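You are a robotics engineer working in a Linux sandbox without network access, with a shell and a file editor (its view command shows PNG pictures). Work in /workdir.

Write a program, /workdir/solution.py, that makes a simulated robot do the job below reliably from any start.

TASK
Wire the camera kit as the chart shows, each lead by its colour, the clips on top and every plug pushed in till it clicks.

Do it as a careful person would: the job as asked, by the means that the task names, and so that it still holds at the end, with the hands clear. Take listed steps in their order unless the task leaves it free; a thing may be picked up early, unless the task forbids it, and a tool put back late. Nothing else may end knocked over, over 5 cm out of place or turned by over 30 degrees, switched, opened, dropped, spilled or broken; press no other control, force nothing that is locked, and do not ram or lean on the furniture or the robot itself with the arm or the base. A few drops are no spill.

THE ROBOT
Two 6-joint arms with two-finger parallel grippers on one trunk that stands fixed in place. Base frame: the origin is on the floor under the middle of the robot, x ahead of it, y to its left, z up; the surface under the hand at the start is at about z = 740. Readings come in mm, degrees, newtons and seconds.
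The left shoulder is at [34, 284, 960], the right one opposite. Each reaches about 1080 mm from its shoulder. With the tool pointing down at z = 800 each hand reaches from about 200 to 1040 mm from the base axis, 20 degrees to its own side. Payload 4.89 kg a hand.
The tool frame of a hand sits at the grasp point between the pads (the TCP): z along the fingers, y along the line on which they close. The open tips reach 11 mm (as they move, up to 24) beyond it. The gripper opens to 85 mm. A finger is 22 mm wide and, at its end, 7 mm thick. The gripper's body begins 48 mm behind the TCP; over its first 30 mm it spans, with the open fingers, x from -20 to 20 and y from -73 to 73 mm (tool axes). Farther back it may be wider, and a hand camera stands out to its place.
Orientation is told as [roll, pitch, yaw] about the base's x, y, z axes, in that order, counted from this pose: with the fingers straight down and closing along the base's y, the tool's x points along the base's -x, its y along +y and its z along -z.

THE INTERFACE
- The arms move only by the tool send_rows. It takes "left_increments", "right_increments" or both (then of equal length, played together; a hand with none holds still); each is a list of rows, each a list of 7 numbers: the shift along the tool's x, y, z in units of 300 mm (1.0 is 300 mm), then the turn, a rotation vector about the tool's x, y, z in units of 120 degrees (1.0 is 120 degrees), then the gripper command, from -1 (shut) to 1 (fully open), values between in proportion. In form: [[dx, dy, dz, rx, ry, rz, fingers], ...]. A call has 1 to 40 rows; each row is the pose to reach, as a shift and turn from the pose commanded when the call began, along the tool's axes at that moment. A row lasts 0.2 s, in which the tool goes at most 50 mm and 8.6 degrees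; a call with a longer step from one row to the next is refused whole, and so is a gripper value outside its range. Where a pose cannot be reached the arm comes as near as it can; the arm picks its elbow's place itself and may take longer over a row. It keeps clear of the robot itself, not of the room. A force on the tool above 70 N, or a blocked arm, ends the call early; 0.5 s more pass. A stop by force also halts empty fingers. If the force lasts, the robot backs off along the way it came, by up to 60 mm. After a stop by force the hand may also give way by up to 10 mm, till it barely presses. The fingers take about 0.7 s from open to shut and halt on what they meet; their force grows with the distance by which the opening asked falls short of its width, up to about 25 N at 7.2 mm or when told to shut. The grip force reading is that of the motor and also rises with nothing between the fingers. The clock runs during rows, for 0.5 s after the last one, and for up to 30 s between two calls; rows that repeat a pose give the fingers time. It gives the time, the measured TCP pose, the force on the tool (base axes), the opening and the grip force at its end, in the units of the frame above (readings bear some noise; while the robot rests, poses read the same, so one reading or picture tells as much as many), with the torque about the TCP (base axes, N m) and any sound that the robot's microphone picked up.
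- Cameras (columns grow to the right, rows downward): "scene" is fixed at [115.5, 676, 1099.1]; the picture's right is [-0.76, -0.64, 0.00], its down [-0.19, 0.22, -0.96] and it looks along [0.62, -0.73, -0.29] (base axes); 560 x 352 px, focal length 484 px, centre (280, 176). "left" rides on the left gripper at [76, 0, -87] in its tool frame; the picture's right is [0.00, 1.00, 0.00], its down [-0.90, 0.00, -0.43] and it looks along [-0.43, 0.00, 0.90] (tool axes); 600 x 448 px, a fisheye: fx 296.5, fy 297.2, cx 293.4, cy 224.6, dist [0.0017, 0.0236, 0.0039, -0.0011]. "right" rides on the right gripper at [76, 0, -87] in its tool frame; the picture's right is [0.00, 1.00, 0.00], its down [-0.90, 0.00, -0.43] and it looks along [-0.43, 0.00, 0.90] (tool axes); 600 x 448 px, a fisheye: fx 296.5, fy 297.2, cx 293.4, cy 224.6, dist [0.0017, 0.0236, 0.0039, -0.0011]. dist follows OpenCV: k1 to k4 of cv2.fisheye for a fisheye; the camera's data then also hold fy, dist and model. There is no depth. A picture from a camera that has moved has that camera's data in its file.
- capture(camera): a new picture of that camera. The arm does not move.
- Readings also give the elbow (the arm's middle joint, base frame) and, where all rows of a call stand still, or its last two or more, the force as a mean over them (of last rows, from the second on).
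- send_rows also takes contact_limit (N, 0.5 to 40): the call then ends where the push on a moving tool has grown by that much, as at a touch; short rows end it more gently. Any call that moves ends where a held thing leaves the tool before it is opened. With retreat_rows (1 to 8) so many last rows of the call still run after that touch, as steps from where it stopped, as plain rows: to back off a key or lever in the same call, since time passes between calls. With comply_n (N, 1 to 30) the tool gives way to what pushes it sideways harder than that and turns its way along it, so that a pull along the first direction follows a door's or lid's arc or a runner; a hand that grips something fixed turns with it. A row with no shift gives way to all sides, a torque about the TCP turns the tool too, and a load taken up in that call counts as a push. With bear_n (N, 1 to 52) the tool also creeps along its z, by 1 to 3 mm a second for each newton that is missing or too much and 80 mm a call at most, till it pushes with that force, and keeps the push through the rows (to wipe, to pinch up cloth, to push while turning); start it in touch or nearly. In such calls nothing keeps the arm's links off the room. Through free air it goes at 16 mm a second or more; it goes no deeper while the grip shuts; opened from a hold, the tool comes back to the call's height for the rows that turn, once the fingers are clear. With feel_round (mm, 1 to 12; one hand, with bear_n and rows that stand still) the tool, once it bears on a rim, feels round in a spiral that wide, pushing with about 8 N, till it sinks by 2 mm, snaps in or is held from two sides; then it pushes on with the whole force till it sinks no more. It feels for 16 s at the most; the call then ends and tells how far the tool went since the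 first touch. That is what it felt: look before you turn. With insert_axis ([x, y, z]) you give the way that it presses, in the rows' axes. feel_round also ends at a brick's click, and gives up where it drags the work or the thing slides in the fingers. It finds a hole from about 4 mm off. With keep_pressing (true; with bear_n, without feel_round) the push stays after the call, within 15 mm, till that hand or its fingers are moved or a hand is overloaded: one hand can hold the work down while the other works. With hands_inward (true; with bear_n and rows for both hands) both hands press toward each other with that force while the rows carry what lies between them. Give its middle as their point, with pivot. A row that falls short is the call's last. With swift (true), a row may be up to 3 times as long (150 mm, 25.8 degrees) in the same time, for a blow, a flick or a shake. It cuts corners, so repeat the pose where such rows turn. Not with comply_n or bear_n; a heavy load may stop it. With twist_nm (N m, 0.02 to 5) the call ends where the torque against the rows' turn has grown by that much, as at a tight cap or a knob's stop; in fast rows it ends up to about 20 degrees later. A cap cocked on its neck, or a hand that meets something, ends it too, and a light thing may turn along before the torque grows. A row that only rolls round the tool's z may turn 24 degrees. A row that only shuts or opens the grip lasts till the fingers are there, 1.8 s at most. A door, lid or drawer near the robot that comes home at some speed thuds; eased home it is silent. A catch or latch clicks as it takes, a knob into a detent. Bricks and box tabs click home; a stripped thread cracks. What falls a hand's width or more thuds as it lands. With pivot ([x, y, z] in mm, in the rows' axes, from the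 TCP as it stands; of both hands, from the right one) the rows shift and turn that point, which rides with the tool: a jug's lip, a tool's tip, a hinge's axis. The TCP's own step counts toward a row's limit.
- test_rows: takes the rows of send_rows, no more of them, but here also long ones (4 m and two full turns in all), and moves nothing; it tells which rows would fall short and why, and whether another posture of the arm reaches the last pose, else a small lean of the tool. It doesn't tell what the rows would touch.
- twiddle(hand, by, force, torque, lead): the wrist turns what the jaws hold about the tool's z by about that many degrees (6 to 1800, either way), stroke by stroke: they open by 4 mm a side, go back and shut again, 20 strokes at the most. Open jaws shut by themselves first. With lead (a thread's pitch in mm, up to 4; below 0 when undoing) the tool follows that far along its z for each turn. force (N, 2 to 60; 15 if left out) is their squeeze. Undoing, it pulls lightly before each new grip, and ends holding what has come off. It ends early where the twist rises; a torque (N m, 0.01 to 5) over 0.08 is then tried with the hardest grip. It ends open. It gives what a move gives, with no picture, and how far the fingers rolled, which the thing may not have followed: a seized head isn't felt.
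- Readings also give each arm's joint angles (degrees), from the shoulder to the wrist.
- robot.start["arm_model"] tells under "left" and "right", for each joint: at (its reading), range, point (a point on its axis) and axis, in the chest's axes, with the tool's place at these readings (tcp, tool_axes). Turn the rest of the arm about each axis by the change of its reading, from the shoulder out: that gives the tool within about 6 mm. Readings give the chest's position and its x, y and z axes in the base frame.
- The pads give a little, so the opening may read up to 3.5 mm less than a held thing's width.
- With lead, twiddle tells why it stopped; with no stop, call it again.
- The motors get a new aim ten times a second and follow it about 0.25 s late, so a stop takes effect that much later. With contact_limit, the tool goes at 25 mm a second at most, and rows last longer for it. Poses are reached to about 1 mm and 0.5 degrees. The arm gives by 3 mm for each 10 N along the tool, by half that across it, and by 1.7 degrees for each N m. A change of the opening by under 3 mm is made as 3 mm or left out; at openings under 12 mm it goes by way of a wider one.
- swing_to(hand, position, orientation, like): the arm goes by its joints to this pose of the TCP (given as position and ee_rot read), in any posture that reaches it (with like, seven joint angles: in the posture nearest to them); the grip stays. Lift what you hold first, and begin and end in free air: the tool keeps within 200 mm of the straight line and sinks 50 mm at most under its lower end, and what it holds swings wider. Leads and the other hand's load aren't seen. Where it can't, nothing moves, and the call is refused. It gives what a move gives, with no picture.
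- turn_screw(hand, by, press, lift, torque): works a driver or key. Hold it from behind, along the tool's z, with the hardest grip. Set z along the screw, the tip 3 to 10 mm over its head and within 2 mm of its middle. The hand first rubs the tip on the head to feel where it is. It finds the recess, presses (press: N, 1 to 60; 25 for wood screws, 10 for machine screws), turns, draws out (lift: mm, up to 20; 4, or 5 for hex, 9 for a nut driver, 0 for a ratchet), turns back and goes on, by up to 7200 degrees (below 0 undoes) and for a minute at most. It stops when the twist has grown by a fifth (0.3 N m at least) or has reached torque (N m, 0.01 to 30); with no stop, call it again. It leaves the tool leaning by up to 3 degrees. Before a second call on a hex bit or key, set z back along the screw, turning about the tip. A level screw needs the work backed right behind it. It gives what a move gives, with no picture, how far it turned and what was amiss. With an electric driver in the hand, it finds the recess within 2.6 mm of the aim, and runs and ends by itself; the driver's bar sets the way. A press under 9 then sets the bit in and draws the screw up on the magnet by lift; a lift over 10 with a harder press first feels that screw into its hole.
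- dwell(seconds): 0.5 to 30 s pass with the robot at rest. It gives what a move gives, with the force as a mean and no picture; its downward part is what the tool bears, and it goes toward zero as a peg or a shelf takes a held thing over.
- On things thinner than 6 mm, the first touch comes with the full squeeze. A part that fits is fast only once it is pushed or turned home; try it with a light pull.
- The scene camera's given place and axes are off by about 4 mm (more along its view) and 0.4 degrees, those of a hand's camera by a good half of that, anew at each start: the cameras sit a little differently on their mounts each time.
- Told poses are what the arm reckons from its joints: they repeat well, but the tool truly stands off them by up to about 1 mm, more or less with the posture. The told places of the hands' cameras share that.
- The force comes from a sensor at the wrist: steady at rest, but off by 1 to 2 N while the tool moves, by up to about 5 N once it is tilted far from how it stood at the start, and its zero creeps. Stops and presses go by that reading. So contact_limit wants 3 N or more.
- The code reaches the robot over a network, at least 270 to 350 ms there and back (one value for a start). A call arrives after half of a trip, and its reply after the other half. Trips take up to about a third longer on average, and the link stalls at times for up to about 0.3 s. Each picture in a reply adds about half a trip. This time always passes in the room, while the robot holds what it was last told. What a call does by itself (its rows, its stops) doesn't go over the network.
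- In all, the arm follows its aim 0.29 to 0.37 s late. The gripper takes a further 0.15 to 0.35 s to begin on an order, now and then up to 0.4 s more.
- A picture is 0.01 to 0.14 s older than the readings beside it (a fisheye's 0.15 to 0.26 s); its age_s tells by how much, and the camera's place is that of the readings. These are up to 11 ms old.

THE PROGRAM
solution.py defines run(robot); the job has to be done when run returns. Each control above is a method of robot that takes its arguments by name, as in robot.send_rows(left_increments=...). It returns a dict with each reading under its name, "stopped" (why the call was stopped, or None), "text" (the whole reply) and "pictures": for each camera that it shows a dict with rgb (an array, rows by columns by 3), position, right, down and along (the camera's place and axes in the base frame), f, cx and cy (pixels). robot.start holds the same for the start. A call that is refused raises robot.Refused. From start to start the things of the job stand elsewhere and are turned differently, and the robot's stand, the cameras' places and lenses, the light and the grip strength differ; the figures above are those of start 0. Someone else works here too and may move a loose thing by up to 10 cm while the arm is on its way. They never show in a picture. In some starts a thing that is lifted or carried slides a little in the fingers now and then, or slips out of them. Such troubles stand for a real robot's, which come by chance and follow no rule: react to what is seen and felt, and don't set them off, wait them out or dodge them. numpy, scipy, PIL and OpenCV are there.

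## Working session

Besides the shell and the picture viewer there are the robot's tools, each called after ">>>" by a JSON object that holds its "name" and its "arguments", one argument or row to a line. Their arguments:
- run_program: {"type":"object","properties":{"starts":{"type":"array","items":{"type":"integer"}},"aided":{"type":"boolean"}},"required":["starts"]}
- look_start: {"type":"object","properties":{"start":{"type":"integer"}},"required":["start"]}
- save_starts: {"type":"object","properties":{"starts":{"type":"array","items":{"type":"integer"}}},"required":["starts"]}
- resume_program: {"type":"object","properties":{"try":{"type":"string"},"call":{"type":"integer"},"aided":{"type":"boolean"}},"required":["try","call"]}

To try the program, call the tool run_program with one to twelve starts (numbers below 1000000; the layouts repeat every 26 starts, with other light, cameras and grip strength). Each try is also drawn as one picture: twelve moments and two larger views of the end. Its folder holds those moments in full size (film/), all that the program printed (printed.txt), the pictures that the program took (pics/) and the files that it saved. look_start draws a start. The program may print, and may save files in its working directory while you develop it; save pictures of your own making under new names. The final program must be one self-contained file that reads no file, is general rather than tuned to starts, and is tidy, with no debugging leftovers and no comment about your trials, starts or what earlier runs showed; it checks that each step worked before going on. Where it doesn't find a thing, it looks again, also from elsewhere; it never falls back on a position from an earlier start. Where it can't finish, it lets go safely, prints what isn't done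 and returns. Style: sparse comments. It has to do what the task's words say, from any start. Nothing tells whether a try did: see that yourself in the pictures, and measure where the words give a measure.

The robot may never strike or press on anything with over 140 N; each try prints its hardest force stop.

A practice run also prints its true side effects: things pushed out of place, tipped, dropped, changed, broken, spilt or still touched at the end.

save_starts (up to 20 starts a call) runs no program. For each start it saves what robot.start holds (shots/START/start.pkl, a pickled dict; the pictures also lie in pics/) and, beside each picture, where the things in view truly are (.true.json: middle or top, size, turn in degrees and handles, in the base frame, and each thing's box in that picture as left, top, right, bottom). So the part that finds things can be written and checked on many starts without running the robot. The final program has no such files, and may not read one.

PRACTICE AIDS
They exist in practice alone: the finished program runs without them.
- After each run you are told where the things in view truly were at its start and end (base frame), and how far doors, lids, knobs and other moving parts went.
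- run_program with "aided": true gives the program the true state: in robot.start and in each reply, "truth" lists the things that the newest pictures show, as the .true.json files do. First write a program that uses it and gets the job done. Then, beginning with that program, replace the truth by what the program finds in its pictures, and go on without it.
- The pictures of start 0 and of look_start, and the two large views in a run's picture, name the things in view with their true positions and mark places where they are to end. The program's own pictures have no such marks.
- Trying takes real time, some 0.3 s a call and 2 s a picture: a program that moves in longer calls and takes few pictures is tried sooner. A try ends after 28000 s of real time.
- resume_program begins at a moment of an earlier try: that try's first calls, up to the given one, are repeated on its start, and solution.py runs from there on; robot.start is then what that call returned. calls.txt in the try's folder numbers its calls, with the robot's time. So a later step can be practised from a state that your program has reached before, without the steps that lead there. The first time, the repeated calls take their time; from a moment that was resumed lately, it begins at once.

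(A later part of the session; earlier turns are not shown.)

```bash
cd /workdir && ls && wc -l src/*.py && cat build.sh && cat src/a_head.py src/b_cam.py src/c_kit.py
```

```text
__pycache__
base.py
build.sh
cal.py
crop.py
dbg.py
ds.py
ds2.py
ev.py
ev2.py
ev3.py
ev4.py
geo.py
inhand.py
lg.py
lib.py
mont.py
old
pics
rp.py
runs
seq.py
shots
show.py
solution.py
src
start0
t1.py
t10.py
t11.py
t2.py
t3.py
t4.py
t5.py
t6.py
t7.py
t8.py
t9.py
tbl.py
top.py
v
   90 src/a_head.py
  118 src/b_cam.py
  116 src/c_kit.py
  198 src/d_plug.py
   86 src/e_surface.py
  169 src/f_hand.py
  480 src/g_job.py
   38 src/z_log.py
 1295 total
#!/bin/bash
cd /workdir
if [ "$1" = final ]; then cat src/[a-y]_*.py | grep -v '# dbg$' > solution.py; else cat src/[a-y]_*.py src/z_log.py > solution.py; fi
python3 -m py_compile solution.py && wc -l solution.py
"""Wires the camera kit: five leads, each from its device to the switch, as on the chart.

Units are mm and degrees. The kit's axes run into the sockets, to the left and up from the table.
"""
from dataclasses import dataclass
from itertools import permutations

import cv2
import numpy as np
from scipy.ndimage import map_coordinates
from scipy.optimize import least_squares
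from scipy.spatial.transform import Rotation

# Each lead's sockets, the left one first.
CHART = {
    "red": ("DOOR", "port 1"),
    "yellow": ("YARD", "port 2"),
    "green": ("TILL", "port 4"),
    "blue": ("UPLINK", "RECORDER"),
    "black": ("DC IN", "SUPPLY"),
}

# The kit's front, counted to the left from the switch's port 1.
SOCKETS = {"DOOR": 294.0, "YARD": 190.0, "TILL": 86.0, "port 1": 0.0, "port 2": -29.0, "port 4": -87.0,
           "UPLINK": -116.3, "DC IN": -152.5, "RECORDER": -250.0, "SUPPLY": -437.5}
# Right end, left end, depth, and the front's lightness and blueness against the table.
CASES = [(252, 336, 84, 0.0, 0.25), (148, 232, 84, 0.0, 0.25), (44, 128, 84, 0.0, 0.25),
         (-172, 20.5, 90, -0.9, 0.9), (-363, -196, 110, -1.2, 0.25), (-481, -393, 110, -0.3, 0.35)]
CASE_HEIGHT = 50.0
DOME_TOP = 100.0
SOCKET_HEIGHT = 26.0

TABLE = 740.0
# The part of the table that leads may lie on, in the kit's axes.
WORKTOP = np.array([[-500.0, -660.0], [0.0, 510.0]])
# A lead's length between the points that the fingers take.
LEAD = 435.0
CABLE = 4.4

# The point between the shut pads that takes a plug's axis, and the fingertips, in the tool frame.
PINCH = np.array([0.0, 0.0, 18.3])
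TIP = 24.3
NARROW, WIDE = 20.0, 32.0
HOVER = 118.0
LEANS = (-5.0, -14.0)
CAMERA_AT = np.array([76.0, 0.0, -87.0])
CAMERA_AXES = np.array([[0.0, 1.0, 0.0], [-0.9026, 0.0, -0.4305], [-0.4305, 0.0, 0.9026]])
UP = np.array([0.0, 0.0, 1.0])
FINGERS_DOWN = np.diag([-1.0, 1.0, -1.0])


def orientation(yaw, lean, roll=0.0):
    return Rotation.from_euler("xyz", [roll, lean, yaw], degrees=True).as_matrix() @ FINGERS_DOWN


def heading(yaw):
    """Level unit vectors ahead and to the left."""
    c, s = np.cos(np.radians(yaw)), np.sin(np.radians(yaw))
    return np.array([c, s, 0.0]), np.array([-s, c, 0.0])


def wrap(angle, period=360.0):
    return (angle + period / 2) % period - period / 2


def ramp(value, low, high):
    return np.clip((value - low) / (high - low), 0.0, 1.0)


def lattice(*axes):
    return np.stack(np.meshgrid(*axes, indexing="ij"), -1).astype(float)


def at_height(point, height):
    return np.array([point[0], point[1], TABLE + height])


def apart(a, b):
    """Level distance."""
    return np.linalg.norm((a - b)[..., :2], axis=-1)


def disk(size):
    return cv2.getStructuringElement(cv2.MORPH_ELLIPSE, (size, size))


def pixels(image, uv, order=1):
    return map_coordinates(image, [uv[..., 1], uv[..., 0]], order=order, mode="nearest")


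class Lens:
    """A fisheye camera at a pose."""

    def __init__(self, picture, origin, axes):
        self.picture, self.origin, self.axes = picture, origin, axes

    def project(self, points):
        p = self.picture
        q = (points - self.origin) @ self.axes.T
        radius = np.hypot(q[..., 0], q[..., 1]) + 1e-9
        angle = np.arctan2(radius, q[..., 2])
        scale = angle * np.polyval([*p["dist"][::-1], 1.0], angle ** 2) / radius
        return np.stack([p["f"] * q[..., 0] * scale + p["cx"], p["fy"] * q[..., 1] * scale + p["cy"]], -1)

    def sample(self, image, points, outside=0.0):
        uv = self.project(points).astype(np.float32)
        return cv2.remap(image, uv[..., 0], uv[..., 1], cv2.INTER_LINEAR, borderValue=outside)

    def outline(self, points):
        return cv2.convexHull(np.clip(self.project(points), -2000, 2000).round().astype(np.int32).reshape(-1, 2))


# Edges of an open pad in the tool frame, y from its face: ends, way to the brighter side, samples.
PAD_EDGES = [((-10.9, 0, -19), (-10.9, 0, 3), (-1, 0, 0), 8), ((-5, 0, 10.8), (6, 0, 10.8), (0, 0, 1), 5),
             ((11, 2.1, -21), (11, 2.1, 6), (0, 1, 0), 8), ((11, 7.4, -21), (11, 7.4, -2), (0, -1, 0), 6),
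             ((11, 3.4, -25.6), (11, 6.1, -25.6), (0, 0, 1), 4), ((10.5, 0.5, 9.6), (10.5, 1.3, 9.6), (0, 0, 1), 3)]


def locate_camera(picture, opening):
    """The camera's place in the tool frame from the open pads' edges, and how well they match (0 to 1)."""
    points, bright, along = [], [], []
    for mirror in ([1, 1, 1], [1, -1, 1]):
        for start, end, way, count in PAD_EDGES:
            points += list((np.linspace(start, end, count) + [0, opening / 2, 0]) * mirror)
            bright += [np.multiply(way, mirror)] * count
            along += [np.subtract(end, start) * mirror] * count
    points = np.array(points)
    lens = Lens(picture, CAMERA_AT, CAMERA_AXES)
    uv = lens.project(points)
    normal = (lens.project(points + 0.01 * np.array(along)) - uv)[:, ::-1] * [-1, 1]
    normal *= np.sign(((lens.project(points + 0.1 * np.array(bright)) - uv) * normal).sum(1))[:, None]
    normal /= np.linalg.norm(normal, axis=1, keepdims=True)

    grey = cv2.GaussianBlur(picture["rgb"].astype(np.float32).mean(2), (0, 0), 0.8)
    light = np.log(grey + 15)
    span = np.arange(-8, 8.1, 0.5)
    shifts = lattice(span, span, span).reshape(-1, 1, 3)
    uv = lens.project(points - shifts)
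    score = np.clip(pixels(light, uv + 1.3 * normal) - pixels(light, uv - 1.3 * normal), -0.3, 0.3).mean(1) / 0.3
    shift = shifts[score.argmax(), 0]

    steps = np.arange(-2.5, 2.51, 0.1)
    across = lens.project(points - shift)[:, None] + steps[:, None] * normal[:, None]
    rise = pixels(grey, across + 0.7 * normal[:, None], 3) - pixels(grey, across - 0.7 * normal[:, None], 3)
    edges = across[np.arange(len(points)), rise.argmax(1)]
    clear = rise.max(1) > 3
    fit = least_squares(lambda s: ((lens.project(points - s) - edges) * normal).sum(1) * clear,
                        shift, loss="soft_l1", f_scale=0.3)
    return CAMERA_AT + fit.x, score.max()


class View(Lens):
    """A hand camera's picture, with maps of how much each pixel looks like each lead."""

    # Direction of each colour from the table's, in log(R/G) and log(B/G), and how far it has to lie.
    HUES = {"red": (12, 0.14, 0.34), "yellow": (-92, 0.08, 0.18), "green": (-158, 0.14, 0.34), "blue": (135, 0.38, 0.56)}
    NARROW_GRIPPER = np.array([(243, 236), (344, 236), (372, 284), (440, 300), (530, 448), (57, 448), (147, 300), (215, 284)])

    def __init__(self, picture, origin, axes):
        super().__init__(picture, origin, axes)
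        rgb = picture["rgb"]
        logs = np.log(cv2.GaussianBlur(rgb.astype(np.float32), (0, 0), 0.7) + 8)
        self.light = np.log(cv2.GaussianBlur(rgb.astype(np.float32).mean(2), (0, 0), 0.6) + 10)
        rows, columns = np.indices(rgb.shape[:2])
        self.free = (np.hypot(columns - picture["cx"], rows - picture["cy"]) < 325).astype(np.float32)
        cv2.fillPoly(self.free, [self.NARROW_GRIPPER], 0.0)
        self.open = self.free.copy()  # dbg
        self.chroma = logs[..., [0, 2]] - logs[..., 1:2]
        self.maps = self.unmasked = self.things = self.white = None

    def classify(self, hidden):
        """Works out the colour maps; hidden lists point sets whose outlines aren't table."""
        for points in hidden:
            cv2.fillConvexPoly(self.free, self.outline(points), 0.0)
        free = self.free > 0
        if free.sum() < 1000:
            free = np.ones_like(free)
        chroma = self.chroma - np.median(self.chroma[free], axis=0)
        plain = (free & (np.linalg.norm(chroma, axis=2) < 0.09)).astype(np.float32)
        weight = cv2.GaussianBlur(plain, (0, 0), 12) + 1e-3
        chroma -= cv2.GaussianBlur(chroma * plain[..., None], (0, 0), 12) / weight[..., None]
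        weight = cv2.GaussianBlur(plain, (0, 0), 7) + 1e-4
        dark = (cv2.GaussianBlur(self.light * plain, (0, 0), 7) + 1e-4 * np.median(self.light[free])) / weight - self.light

        size = np.linalg.norm(chroma, axis=2)
        hue = np.degrees(np.arctan2(chroma[..., 1], chroma[..., 0]))
        maps = {}
        for name, (way, low, high) in self.HUES.items():
            strength = size * ramp(np.abs(wrap(hue - way)), 40, 25)
            peak = np.clip(cv2.dilate(strength, np.ones((5, 5))), 1e-3, 0.7)
            maps[name] = ramp(strength / peak, 0.25, 0.6) * ramp(peak, low, high)
        coloured = cv2.dilate(np.max(list(maps.values()), 0), np.ones((5, 5)))
        bluish = (chroma[..., 1] - chroma[..., 0]) / np.sqrt(2)
        ridge = cv2.morphologyEx(self.light, cv2.MORPH_BLACKHAT, disk(9))
        maps["black"] = np.max([ramp(dark, 0.05, 0.3) * ramp(bluish, 0.02, 0.1), ramp(dark, 0.7, 1.0), ramp(ridge, 0.27, 0.55)], 0) * (1 - coloured)
        lead = np.max(list(maps.values()), 0)
        self.things = (np.maximum(ramp(size, 0.08, 0.18), lead) * self.free).astype(np.float32)
        # Glare and clips leave pale gaps in a plug's colour.
        pale = ramp(size, 0.06, 0.14) * (1 - lead)
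        self.maps = {name: ((m + pale * cv2.morphologyEx(m * self.free, cv2.MORPH_CLOSE, disk(19))) * self.free).astype(np.float32)
                     for name, m in maps.items()}
        self.unmasked = {name: m.astype(np.float32) for name, m in maps.items()}
        self.white = (ramp(bluish, 0.03, 0.12) * ramp(size, 0.6, 0.45) * ramp(dark, 0.7, 0.35)).astype(np.float32)

    def others(self, colour):
        return np.max([m for name, m in self.maps.items() if name != colour], 0)


@dataclass(eq=False)
class Kit:
    """The row of devices: the foot of the front under port 1, and the way into the sockets."""
    origin: np.ndarray
    yaw: float

    def place(self, local):
        return self.origin + np.asarray(local, float) @ np.array([*heading(self.yaw), UP])

    def local(self, points):
        return (points - self.origin) @ np.array([*heading(self.yaw), UP]).T

    def socket(self, name, before=0.0):
        return self.place([-before, SOCKETS[name], SOCKET_HEIGHT])

    def on_worktop(self, points, margin=0.0):
        flat = self.local(points)[..., :2]
        return np.all((flat > WORKTOP[0] + margin) & (flat < WORKTOP[1] - margin), axis=-1)

    def solids(self, plugged):
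        """Boxes (low corner, high corner) in the kit's axes round the cases, domes and seated plugs."""
        boxes = [([0, right, 0], [depth, left, CASE_HEIGHT]) for right, left, depth, _, _ in CASES]
        for right, left, depth, _, _ in CASES[:3]:
            boxes.append(([4, right + 4, CASE_HEIGHT], [depth, left - 4, 66]))
            boxes.append(([11, right + 11, CASE_HEIGHT], [depth, left - 11, DOME_TOP]))
        boxes += [([-42, SOCKETS[name] - 7, SOCKET_HEIGHT - 7], [0, SOCKETS[name] + 7, SOCKET_HEIGHT + 9]) for name in plugged]
        return np.array(boxes, float)

    def hidden(self, plugged):
        """Point sets round what hides the table."""
        sets = []
        for low, high in self.solids(plugged):
            for right in np.arange(low[1] - 2, high[1] + 2, 45):
                sets.append(self.place(lattice([low[0] - 2, high[0] + 2], [right, min(right + 46, high[1] + 2)], [low[2], high[2] + 2])))
        for right in np.arange(-700, 600, 50):
            sets.append(self.place(lattice([90, 200, 400, 1000], [right, right + 52], [0, 60])))
        return sets

    def loop(self, colour):
        """The curve that a lead will lie in once both its plugs are in."""
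        first, second = (self.socket(name, 36) for name in CHART[colour])
        t = np.linspace(0, 1, 60)[:, None]
        curves = [first + (second - first) * t * t * (3 - 2 * t) - 3 * t * (1 - t) * bulge * heading(self.yaw)[0]
                  for bulge in range(100, 260, 5)]
        return min(curves, key=lambda curve: abs(apart(curve[1:], curve[:-1]).sum() - (LEAD - 40)))


def find_kit(views):
    """Matches the row's fronts, first by their colours along the foot, then by their edges."""
    step = 2.0
    plane = lattice(np.arange(560, 1080, step), np.arange(-900, 900, step), [TABLE])[:, :, 0]
    ahead, left = np.arange(-24, 24, step), np.arange(-500, 356, step)
    pattern = np.zeros((len(ahead), len(left), 2), np.float32)
    for right_end, left_end, _, light, blue in CASES:
        pattern[np.ix_(ahead > 1, (left > right_end) & (left < left_end))] = light, 2 * blue
    pattern -= pattern.mean((0, 1))

    looks = [np.dstack([v.light, 2 * (v.chroma[..., 1] - v.chroma[..., 0])]) for v in views]
    total, weight = 0.0, 1e-9
    for view, look in zip(views, looks):
        seen = view.sample(view.free, plane) > 0.99
        flat = view.sample(look, plane)
        near = (seen / np.linalg.norm(plane - view.origin, axis=2) ** 12 * 1e32)[..., None]
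        total, weight = total + near * (flat - np.median(flat[seen], axis=0)), weight + near
    match = cv2.matchTemplate((total / weight).astype(np.float32), pattern, cv2.TM_CCOEFF_NORMED)
    i, j = np.unravel_index(np.nanargmax(match), match.shape)
    if match[i, j] < 0.6:
        return None
    rough = plane[i, j] - [ahead[0], left[0], 0]

    inside, outside = [], []
    for right_end, left_end, _, _, _ in CASES:
        for y in np.arange(right_end + 5, left_end - 4, 6):
            inside += [(0, y, 4)]
            outside += [(-2, y, 0)]
        for z in (5, 9, 13):
            inside += [(0, right_end + 2, z), (0, left_end - 2, z)]
            outside += [(0, right_end - 2, z), (0, left_end + 2, z)]

    def contrast(kit):
        score = 0.0
        for view, look in zip(views, looks):
            a, b = kit.place([inside]), kit.place([outside])
            near = np.abs(a[..., 1] - view.origin[1]) < 330
            change = np.linalg.norm(view.sample(look, a) - view.sample(look, b), axis=-1)
            score += (np.minimum(change, 1.5) * view.sample(view.free, a) * near).sum()
        return score

    kit = Kit(rough, 0.0)
    for size in (2.0, 0.5):
        span = size * np.arange(-3, 4)
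        kit = max((Kit(kit.origin + [x, y, 0], kit.yaw + turn / 5) for x in span for y in span for turn in span[1:-1]), key=contrast)
    return kit


def find_socket(view, kit, name, expected, reach=6.0):
    """Where the socket's dark mouth is, and its contrast (0 to 1); the height is taken as expected."""
    ahead, left = heading(kit.yaw)
    if name in CHART["black"]:
        angles = np.linspace(0, 2 * np.pi, 24, endpoint=False)
        outward = np.outer(np.cos(angles), left) + np.outer(np.sin(angles), UP)
        rim = 3.0 * outward
    else:
        rim, outward = [], []
        for side in (1, -1):
            rim += [t * left + side * 4.4 * UP for t in np.linspace(-5, 5, 8)]
            rim += [side * 6.2 * left + t * UP for t in np.linspace(-3.3, 3.3, 6)]
            outward += [side * UP] * 8 + [side * left] * 6
    gap = 0.55 * np.array(outward)
    span = np.arange(-reach, reach + 0.1, 0.2)
    spots = expected + lattice(span, span).reshape(-1, 1, 2) @ np.array([ahead, left])
    step = pixels(view.light, view.project(spots + rim + gap)) - pixels(view.light, view.project(spots + rim - gap))
    score = np.clip(step, -0.4, 0.4).mean(1) / 0.4
    return spots[score > 0.97 * score.max(), 0].mean(0) if score.max() > 0 else expected, score.max()
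```

```bash
cd /workdir && cat src/d_plug.py src/e_surface.py
```

```text
@dataclass(eq=False)
class Shape:
    """A plug along its axis, from the point that the fingers take."""
    rear: float
    front: float
    tip: float
    half_width: float
    half_height: float
    keyed: bool

    def sections(self):
        """Level slices of the coloured parts: rear, front, half width, height."""
        h = self.half_height
        if self.keyed:
            body = [(self.rear, self.front, self.half_width, z) for z in np.linspace(0.7, 2 * h - 0.7, 4)]
        else:
            body = [(self.rear, self.front, h * np.cos(a), h + h * np.sin(a)) for a in np.radians([-60, -30, 0, 30, 60])]
        return body + [(self.rear - 5, self.rear + 3, 3.7, h), (self.rear - 10, self.rear, 3.0, h), (self.rear - 22, self.rear, 2.2, h)]


RJ45 = Shape(rear=-10.0, front=16.0, tip=28.5, half_width=7.0, half_height=6.0, keyed=True)
BARREL = Shape(rear=-11.0, front=17.0, tip=25.0, half_width=6.5, half_height=6.5, keyed=False)


def shape_of(colour):
    return BARREL if colour == "black" else RJ45


@dataclass(eq=False)
class Plug:
    colour: str
    at: np.ndarray
    yaw: float
    score: float = 0.0
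    range: float = 0.0
    fresh: bool = False


def silhouette(shape, spot, yaw, points, eye):
    """Signed distance of points on a level plane from the plug's outline as seen from the eye."""
    ahead, left = heading(yaw)
    offset = points - spot
    lean = (spot - eye) / (eye[2] - spot[2])
    along, across = offset @ ahead, offset @ left
    distance = np.inf
    for rear, front, half, height in shape.sections():
        shift = lean * (TABLE + height - spot[2])
        a = np.abs(along - shift @ ahead - (rear + front) / 2) - (front - rear) / 2 + 1.5
        b = np.abs(across - shift @ left) - half + 1.5
        distance = np.minimum(distance, np.hypot(np.maximum(a, 0), np.maximum(b, 0)) + np.minimum(np.maximum(a, b), 0) - 1.5)
    return distance


def fit_plug(view, colour, spot, known):
    """Fits the plug's outline to the colour map near a spot; known weighs the pixels that tell."""
    shape = shape_of(colour)
    blur = max(0.5, np.linalg.norm(spot - view.origin) / 330)

    def drawn(at, yaw, points):
        return 1 / (1 + np.exp(np.clip(silhouette(shape, at, yaw, points, view.origin) / blur * 2, -30, 30)))

    def patch(at, yaw, size):
        ahead, left = heading(yaw)
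        grid = lattice(np.arange(-30 - size, 27 + size), np.arange(-13 - size, 14 + size))
        return grid, at + grid @ np.array([ahead, left])

    best = (-np.inf,)
    for yaw in range(-180, 180, 12):
        _, points = patch(spot, yaw, 12)
        model = drawn(spot, yaw, patch(spot, yaw, 0)[1]).astype(np.float32)
        signed = (2 * view.sample(view.maps[colour], points) - 0.8) * view.sample(known, points)
        match = cv2.matchTemplate(signed, model - 0.25, cv2.TM_CCORR)
        i, j = np.unravel_index(match.argmax(), match.shape)
        best = max(best, (match[i, j], yaw, tuple(points[i + 30, j + 13])))
    yaw, at = float(best[1]), np.array(best[2])

    for _ in range(2):
        grid, points = patch(at, yaw, 0)
        seen, weight = view.sample(view.maps[colour], points), view.sample(known, points)
        if shape.keyed:
            lean = (at - view.origin) / (view.origin[2] - at[2]) * 7 @ np.array(heading(yaw)).T
            weight = weight * ~((grid[..., 0] - lean[0] > shape.front - 10) & (np.abs(grid[..., 1] - lean[1]) < 3.8))
        fit = least_squares(lambda q: ((drawn(at + [q[0], q[1], 0], yaw + q[2], points) - seen) * weight).ravel(),
                            np.zeros(3), loss="soft_l1", f_scale=0.4, max_nfev=12)
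        at, yaw = at + [fit.x[0], fit.x[1], 0], yaw + fit.x[2]
    model = drawn(at, yaw, points)
    shared = (np.minimum(model, seen) * weight).sum()
    missing, extra = (np.maximum(model - seen, 0) * weight).sum(), (np.maximum(seen - model, 0) * weight).sum()
    score = shared / (shared + missing + 0.5 * extra + 0.2 * (model * (1 - weight)).sum() + 1e-6)

    def along_axis(ahead, left, up):
        return at + lattice(ahead, left, [up])[:, :, 0] @ np.array([*heading(yaw), UP])

    nose = along_axis(np.arange(shape.front + 2, shape.tip + 1), [-2, -1, 0, 1, 2], 2.0 * shape.keyed)
    if shape.keyed:
        shine = ramp(view.sample(view.white, nose).mean(), 0.1, 0.5)
    else:
        body = np.median(view.sample(view.light, along_axis([-4, 0, 4], [-3, 0, 3], 0.0)))
        shine = ramp(view.sample(view.light, nose).max() - body, 0.25, 0.5)
    shine = max(shine, 0.5 * (1 - view.sample(known, nose).mean()))
    return Plug(colour, at, wrap(yaw), score * (0.75 + 0.25 * shine), np.linalg.norm(at - view.origin), True)


def find_plugs(view, colour, kit):
    """The loose plugs of one colour in a view, best first."""
    height = view.origin[2] - TABLE
    span = np.arange(-1, 1, 1.5 / min(1.4 * height, 520)) * min(1.4 * height, 520)
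    plane = view.origin * [1, 1, 0] + lattice(span, span, [TABLE + shape_of(colour).half_height])[:, :, 0]
    crowded = cv2.blur(view.sample(view.things, plane), (35, 35)) > 0.6 * cv2.blur(view.sample(view.free, plane), (35, 35))
    usable = ~crowded & (apart(plane, view.origin) < 1.4 * height) & kit.on_worktop(plane, -15)
    known = (view.free * (1 - cv2.dilate(view.others(colour), np.ones((3, 3))))).astype(np.float32)
    window = disk(9).astype(np.float32) / disk(9).sum()
    mass = cv2.filter2D(view.sample(view.maps[colour], plane) * usable, -1, window)
    mass /= np.maximum(cv2.filter2D(view.sample(known, plane), -1, window), 0.6)
    fits = []
    while len(fits) < 5 and mass.max() > 0.55:
        i, j = np.unravel_index(mass.argmax(), mass.shape)
        fits.append(fit_plug(view, colour, plane[i, j], known))
        cv2.circle(mass, (int(j), int(i)), 10, 0.0, -1)
    plugs = []
    for plug in sorted(fits, key=lambda p: -p.score):
        if plug.score > 0.6 and all(apart(plug.at, other.at) > 12 for other in plugs):
            plugs.append(plug)
    return plugs[:2]


def straight(start, end, way, count):
    """Samples of an edge and of its mirror image, each with the way across it."""
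    return [[point * mirror, np.multiply(way, mirror)] for point in np.linspace(start, end, count) for mirror in ([1, 1, 1], [1, -1, 1])]


def rounded(x, radius, angles):
    return [[(x, radius * np.sin(a), radius * np.cos(a)), (0, np.sin(a), np.cos(a))] for a in np.radians(angles)]


# The edges that the hand's camera sees on a plug between the pads.
HELD_EDGES = {
    RJ45: np.array(straight((28.5, 1, 3), (28.5, 4.6, 3), (1, 0, 0), 3) + straight((16, 3.9, 5), (16, 5.6, 5), (1, 0, 0), 3)
                   + straight((9.3, 0.3, 7), (9.3, 1.7, 7), (1, 0, 0), 3) + straight((11, 2.8, 6.8), (14, 2.8, 6.4), (0, 1, 0), 2)
                   + straight((-10, 4.9, -6), (-10, 6, -6), (1, 0, 0), 2) + straight((-10, 1, 6), (-10, 5, 6), (1, 0, 0), 2)
                   + straight((-16, 3.4, 0), (-19, 3.1, 0), (0, 1, 0), 2) + straight((-22, 2.2, 0), (-24, 2.2, 0), (0, 1, 0), 1)
                   + rounded(-20, 3, [-35, -12, 12, 35])),
    BARREL: np.array(rounded(25, 1.7, [-50, -25, 0, 25, 50]) + straight((23, 1.6, 0), (24.3, 1.6, 0), (0, 1, 0), 2)
                     + rounded(16, 6.5, [-45, -30, -8, 0, 8, 30, 45]) + rounded(-12, 6.5, [-30, -10, 10, 30])
                     + straight((-17, 3.1, 0), (-20, 2.6, 0), (0, 1, 0), 3) + straight((-22.5, 2.1, 0), (-24, 2.1, 0), (0, 1, 0), 2)
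                     + rounded(-20.7, 2.7, [-35, -12, 12, 35])),
}


def fit_held(view, shape, origin, axes):
    """A held plug's origin and axes (rows), how far its nose has dipped from the pose expected, and the match (0 to 1)."""
    logs = np.log(cv2.GaussianBlur(view.picture["rgb"].astype(np.float32), (0, 0), 0.6) + 12)
    points, ways = HELD_EDGES[shape].transpose(1, 0, 2)

    def drawn(pose, points):
        c, s = np.cos(np.radians(pose[..., 3:])), np.sin(np.radians(pose[..., 3:]))
        x, y, z = points.T
        local = np.stack(np.broadcast_arrays(c * x + s * z, y, c * z - s * x), -1) + pose[..., None, :3]
        return view.project(origin + local @ axes)

    def contrast(uv, gap):
        sides = [cv2.remap(logs, (uv + side * gap).astype(np.float32), None, cv2.INTER_LINEAR) for side in (1, -1)]
        return np.linalg.norm(sides[0] - sides[1], axis=-1)

    normal = drawn(np.zeros(4), points + 0.1 * ways) - drawn(np.zeros(4), points)
    normal /= np.linalg.norm(normal, axis=1, keepdims=True)
    spread = np.array([2.5, 1.0, 1.1, 6.0])
    poses = lattice(np.arange(-7, 7.1, 0.5), np.arange(-0.8, 0.9, 0.4), np.arange(-6, 3.1), np.arange(-20, 13, 2)).reshape(-1, 4)
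    match = np.sqrt(np.minimum(contrast(drawn(poses, points), 0.9 * normal) / 0.8, 1)).mean(1)
    best = (match - 0.003 * np.sum((poses / spread) ** 2, 1)).argmax()
    pose = poses[best]
    steps = np.arange(-1.6, 1.61, 0.1)
    for _ in range(2):
        across = drawn(pose, points)[:, None] + steps[:, None] * normal[:, None]
        rise = contrast(across, 0.7 * normal[:, None])
        edges = across[np.arange(len(points)), rise.argmax(1)]
        weight = ramp(rise.max(1), 0.04, 0.25) * (np.abs(steps[rise.argmax(1)]) < 1.55)
        pose = least_squares(lambda q: np.append(((drawn(q, points) - edges) * normal).sum(1) * weight, 0.6 * q / spread),
                             pose, loss="soft_l1", f_scale=0.4).x
    dipped = Rotation.from_euler("y", pose[3], degrees=True).as_matrix().T @ axes
    return origin + pose[:3] @ axes, dipped, pose[3], match[best]


def held_rightly(view, colour, origin, axes):
    """Whether the plug between the pads has this colour and, if it has a clip, has it on top."""
    def patch(ahead, left, up):
        return origin + lattice(ahead, left, [up])[:, :, 0] @ axes

    spine = patch(np.arange(-22, 4), [-1.5, 0, 1.5], 3.0)
    shares = {name: view.sample(image, spine).mean() for name, image in view.unmasked.items()} | {"black": 0.35}
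    if max(shares, key=shares.get) != colour:
        return False
    palest = np.log(view.picture["rgb"].min(2).astype(np.float32) + 12)
    clip, beside = (view.sample(palest, patch([11, 12, 13, 14], left, 6.3)).mean() for left in ([-1, 0, 1], [-4.6, 4.6]))
    view.clip = clip - beside  # dbg
    return colour == "black" or clip - beside > 0.2


class Surface:
    """The table from above: a layer for each lead's colour, and one for anything at all."""

    CELL = 1.5

    def __init__(self, kit):
        self.kit = kit
        ahead, left = (np.arange(low - 30, high + 30, self.CELL) for low, high in WORKTOP.T)
        self.cells = kit.place(lattice(ahead, left, [3.0])[:, :, 0])
        self.layers = {name: np.zeros(self.cells.shape[:2], np.float32) for name in [*CHART, "things"]}
        self.sharpness = np.zeros(self.cells.shape[:2], np.float32)

    def update(self, view, plugged):
        height = view.origin[2] - TABLE
        distance = np.linalg.norm(self.cells - view.origin, axis=2)
        sharpness = height / distance ** 2 * (view.sample(view.free, self.cells) > 0.99) * (distance < 1.8 * height)
        better = sharpness > self.sharpness
        self.sharpness[better] = sharpness[better]
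        self.layers["things"][better] = view.sample(view.things, self.cells)[better]
        for colour, sockets in CHART.items():
            # A cable sags from a seated plug to the table.
            reach = np.min([apart(self.cells, self.kit.socket(name)) if name in plugged else distance + 1e3 for name in sockets], 0)
            rise = (SOCKET_HEIGHT - 3) * np.exp(-(np.maximum(reach - 40, 0) / 60) ** 2)
            self.layers[colour][better] = view.sample(view.maps[colour], self.cells + rise[..., None] * UP)[better]

    def moved(self, colour):
        self.sharpness *= 0.25
        self.layers[colour][:] = 0

    def sample(self, layer, points):
        index = (self.kit.local(points)[..., :2] - WORKTOP[0] + 30) / self.CELL
        return map_coordinates(layer, np.moveaxis(index, -1, 0), order=1)

    def union(self, colours):
        return np.max([self.layers[colour] for colour in colours] or [0 * self.sharpness], 0)

    def foreign(self, colour):
        return self.union(other for other in CHART if other != colour)

    def crowd(self, colour):
        """A layer that grows from 0 to 1 toward the other leads."""
        thick = cv2.GaussianBlur(self.foreign(colour), (0, 0), 1.0) > 0.45
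        gap = cv2.distanceTransform((~thick).astype(np.uint8), cv2.DIST_L2, 3) * self.CELL
        return cv2.GaussianBlur(ramp(gap, 45, 15).astype(np.float32), (0, 0), 5)

    def clutter(self, others, spot, yaw, width, ahead=12.5, own=True):
        """The area (mm2) of the others' layer, or of anything, where the fingers come down, and on what they take."""
        side = opening_for(width) / 2 + 9
        grid = lattice(np.arange(-12.5, ahead), np.arange(-side, side + 0.1))
        points = spot + grid @ np.array(heading(yaw))
        foreign = ramp(self.sample(others, points), 0.35, 0.7)
        anything = self.sample(self.layers["things"], points) * (np.abs(grid[..., 1]) > width / 2 + 6) * own
        wanted = (grid[..., 0] < 13) | (np.abs(grid[..., 1]) < 4)
        return float((np.maximum(foreign, anything) * wanted).sum())

    def trace(self, colour, spot, yaw):
        """Follows a cable from a spot along a heading: its points, 5 mm apart, and their headings."""
        own = self.layers[colour]
        trail = own + 0.3 * self.foreign(colour)
        turns, steps, shifts = np.arange(-25, 26, 2.5), np.arange(3, 16), np.arange(-4, 4.1, 0.5)
        spots, yaws = [spot], [yaw]
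        for _ in range(int((LEAD - 40) / 5)):
            score = self.sample(trail, np.array([spot + np.outer(steps, heading(yaw + turn)[0]) for turn in turns])).mean(1)
            if score.max() < 0.2:
                break
            yaw += 0.7 * turns[score > 0.9 * score.max()].mean()
            spot = spot + 5 * heading(yaw)[0]
            across = spot + np.outer(shifts, heading(yaw)[1])
            weight = self.sample(own, across) + 0.02
            spot = (spot + weight @ across / weight.sum()) / 2
            spots.append(spot)
            yaws.append(yaw)
        return np.array(spots), np.array(yaws)

    def cable_at(self, colour, spot, yaw):
        """The middle and heading of the cable near a spot, and how surely it is there (0 to 1)."""
        trials = [(spot + shift * heading(yaw)[1], yaw + turn) for shift in np.arange(-10, 10.1, 0.5) for turn in range(-24, 25, 4)]
        strip = lattice(np.arange(-11, 12, 2), [-1.2, 0, 1.2])
        scores = self.sample(self.layers[colour], np.array([at + strip @ np.array(heading(angle)) for at, angle in trials])).mean((1, 2))
        return *trials[scores.argmax()], scores.max()


def opening_for(width):
    return NARROW if width > 2 * CABLE else 13.0
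```

```bash
cd /workdir && cat src/f_hand.py src/z_log.py
```

```text
# Boxes round the nearly shut gripper and its camera: from, to, half width, and height over the fingertips from, to.
GRIPPER = [(-11, 11, 21, 0, 38), (-20, 20, 26, 38, 72), (-14, 14, 44, 42, 72), (-20, 20, 70, 72, 102),
           (-45, 45, 70, 102, 130), (-105, -40, 25, 85, 130)]
GRIPPER_POINTS = np.vstack([lattice(-np.linspace(back, front, 7), np.linspace(-half, half, 13), TIP - np.linspace(low, high, 6)).reshape(-1, 3)
                            for back, front, half, low, high in GRIPPER])


def standing(lean):
    """The pinch point's height when the fingertips stand on the table."""
    return (TIP - PINCH[2]) * np.cos(np.radians(lean)) + 11 * abs(np.sin(np.radians(lean)))


class Hand:
    """One arm with its gripper and camera.

    A stop is (place, yaw, lean); its place is that of self.point, which rides with the tool.
    """

    WRIST, REACH, TWIST = 242.0, 912.0, 165.0

    def __init__(self, robot, side, sounds):
        self.robot, self.side, self.sounds = robot, side, sounds
        self.sign = 1 if side == "left" else -1
        self.shoulder = np.add(robot.start["chest position"], robot.start["arm_model"][side]["point"][0])
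        self.reply = robot.start
        self.tcp, self.axes = self.measured
        self.point = PINCH
        self.opening = NARROW
        picture = robot.start["pictures"][side]
        self.told_offset = picture["position"] - self.tcp - self.tool_axes(picture) @ CAMERA_AT
        place, match = locate_camera(picture, self.width)
        self.camera_at = place if match > 0.7 else CAMERA_AT

    @property
    def measured(self):
        roll, lean, yaw = self.reply[self.side + "_ee_rot"]
        return np.array(self.reply[self.side + "_position"], float), orientation(yaw, lean, roll)

    @property
    def position(self):
        tcp, axes = self.measured
        return tcp + axes @ self.point

    @property
    def force(self):
        return np.array(self.reply[self.side + "_force"], float)

    @property
    def width(self):
        return self.reply[self.side + "_gripper_width"]

    @property
    def aim(self):
        """The stop commanded last."""
        _, lean, yaw = Rotation.from_matrix(self.axes @ FINGERS_DOWN).as_euler("xyz", degrees=True)
        bearing = self.bearing(self.tcp)
        return self.tcp + self.axes @ self.point, bearing + wrap(yaw - bearing), lean

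    def bearing(self, place):
        """The yaw at which the last joint is in the middle of its range."""
        x, y, _ = place - self.shoulder
        return np.degrees(np.arctan2(y, x)) + 12 * self.sign

    def stretch(self, place, yaw, lean):
        """The share of the arm's reach that the pinch point takes at a stop."""
        if abs(yaw - self.bearing(place)) > self.TWIST:
            return np.inf
        return np.linalg.norm(place - orientation(yaw, lean)[:, 2] * (self.WRIST + PINCH[2]) - self.shoulder) / self.REACH

    @staticmethod
    def tool_axes(picture):
        return Rotation.from_matrix(np.array([picture["right"], picture["down"], picture["along"]]).T @ CAMERA_AXES).as_matrix()

    def look(self):
        reply = self.robot.capture(camera=self.side)
        self.listen(reply)
        picture = reply["pictures"][self.side]
        axes = self.tool_axes(picture)
        tcp = picture["position"] - self.told_offset - axes @ CAMERA_AT
        view = View(picture, tcp + axes @ self.camera_at, CAMERA_AXES @ axes.T)
        view.tcp, view.tool = tcp, axes
        return view

    def listen(self, reply):
        if reply.get("heard"):
            self.sounds.append(str(reply["heard"]))

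    def poses(self, stops, step):
        """TCP poses, a row apart, through the stops."""
        poses, last = [], np.hstack(self.aim)
        for stop in map(np.hstack, stops):
            change = stop - last
            count = max(1, int(np.ceil(max(np.linalg.norm(change[:3]) / step, np.linalg.norm(change[3:]) / 7.5))))
            for between in np.linspace(last, stop, count + 1)[1:]:
                axes = orientation(*between[3:])
                poses.append((between[:3] - axes @ self.point, axes))
            last = stop
        return poses

    def rows(self, poses):
        grip = self.opening / 42.5 - 1
        return [[*(self.axes.T @ (tcp - self.tcp) / 300).tolist(),
                 *(Rotation.from_matrix(self.axes.T @ axes).as_rotvec(degrees=True) / 120).tolist(), grip] for tcp, axes in poses]

    def arrived(self, reply, pose):
        """Takes in the reply to rows that end in a pose; whether the hand got there."""
        self.reply = reply
        self.listen(reply)
        (tcp, axes), (true_tcp, true_axes) = pose, self.measured
        if reply["stopped"] or "out of reach" in reply["text"] or np.linalg.norm(tcp - true_tcp) > 12:
            self.tcp, self.axes = true_tcp, true_axes
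            return False
        trust = 0.3 * (np.linalg.norm(self.force) < 3)
        slip = Rotation.from_matrix(axes.T @ true_axes).as_rotvec()
        self.tcp, self.axes = tcp + trust * (true_tcp - tcp), axes @ Rotation.from_rotvec(trust * slip).as_matrix()
        return True

    def follow(self, poses, **options):
        for first in range(0, len(poses), 40):
            part = poses[first:first + 40]
            if not self.arrived(self.robot.send_rows(**{self.side + "_increments": self.rows(part)}, **options), part[-1]):
                return False
        return True

    def move(self, *stops, step=42.0, **options):
        """Goes through the stops; False if something ended the move early."""
        return self.follow(self.poses(stops, step), **options)

    def shift(self, offset, **options):
        place, yaw, lean = self.aim
        return self.move((place + offset, yaw, lean), **options)

    def grip(self, opening):
        self.opening = opening
        self.follow([(self.tcp, self.axes)])

    def rise(self):
        """The stop, if one is needed, that lifts the hand clear."""
        place, yaw, lean = self.aim
        return [(at_height(place, HOVER - 25), yaw, lean)] if place[2] < TABLE + HOVER - 30 else []

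    def travel(self, place, yaw, lean):
        """Goes to a stop in free air, or as near as the arm reaches."""
        for _ in range(30):
            if not 1 < self.stretch(place, yaw, lean) < np.inf:
                break
            place = place + 5 * (self.shoulder - place) * [1, 1, 0] / apart(self.shoulder, place)
        self.opening = NARROW
        return self.move(*self.rise(), (place, yaw, lean))

    def let_go(self, opening):
        self.point = PINCH
        self.grip(opening)
        place, yaw, lean = self.aim
        self.move((place + 20 * UP, yaw, lean), (at_height(place, HOVER - 25), yaw, lean), step=25)


def move_together(robot, plans):
    """Moves both hands at once; plans maps a hand to its stops."""
    paths = {hand: hand.poses(stops, 42.0) for hand, stops in plans.items()}
    count = max(len(path) for path in paths.values())
    paths = {hand: path + path[-1:] * (count - len(path)) for hand, path in paths.items()}
    for first in range(0, count, 40):
        parts = {hand: path[first:first + 40] for hand, path in paths.items()}
        reply = robot.send_rows(**{hand.side + "_increments": hand.rows(part) for hand, part in parts.items()})
        if not all([hand.arrived(reply, part[-1]) for hand, part in parts.items()]):
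            return




_run = run
def run(robot):
    import pickle, time, traceback
    log = []
    def strip(r):
        r = dict(r)
        if r.get("pictures"):
            r["pictures"] = {k: {a: b for a, b in p.items() if a != "rgb"} for k, p in r["pictures"].items()}
        return r
    class Spy:
        start = robot.start
        Refused = robot.Refused
        def __getattr__(self, name):
            def call(**kw):
                t = time.time()
                if log and log[-1][2].get('t', 0) > 900:
                    raise SystemExit('debug cap')
                r = getattr(robot, name)(**kw)
                log.append((name, kw, strip(r), time.time() - t))
                return r
            return call
    import builtins
    def say(*a):
        with open("say.txt", "a") as f:
            builtins.print(f"[{len(log)}]", *a, file=f)
        if "not done" in str(a[0]) or a[0] == "real":
            builtins.print(*a)
    globals()["print"] = say
    t0 = time.time()
    try:
        _run(Spy())
    except SystemExit:
        say('not done: debug cap')
    finally:
        pickle.dump((strip(robot.start), log), open("log.pkl", "wb"))
        say("real", round(time.time() - t0), "in calls", round(sum(x[3] for x in log)), "pictures", sum(x[0] == "capture" for x in log), round(sum(x[3] for x in log if x[0] == "capture")))
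```

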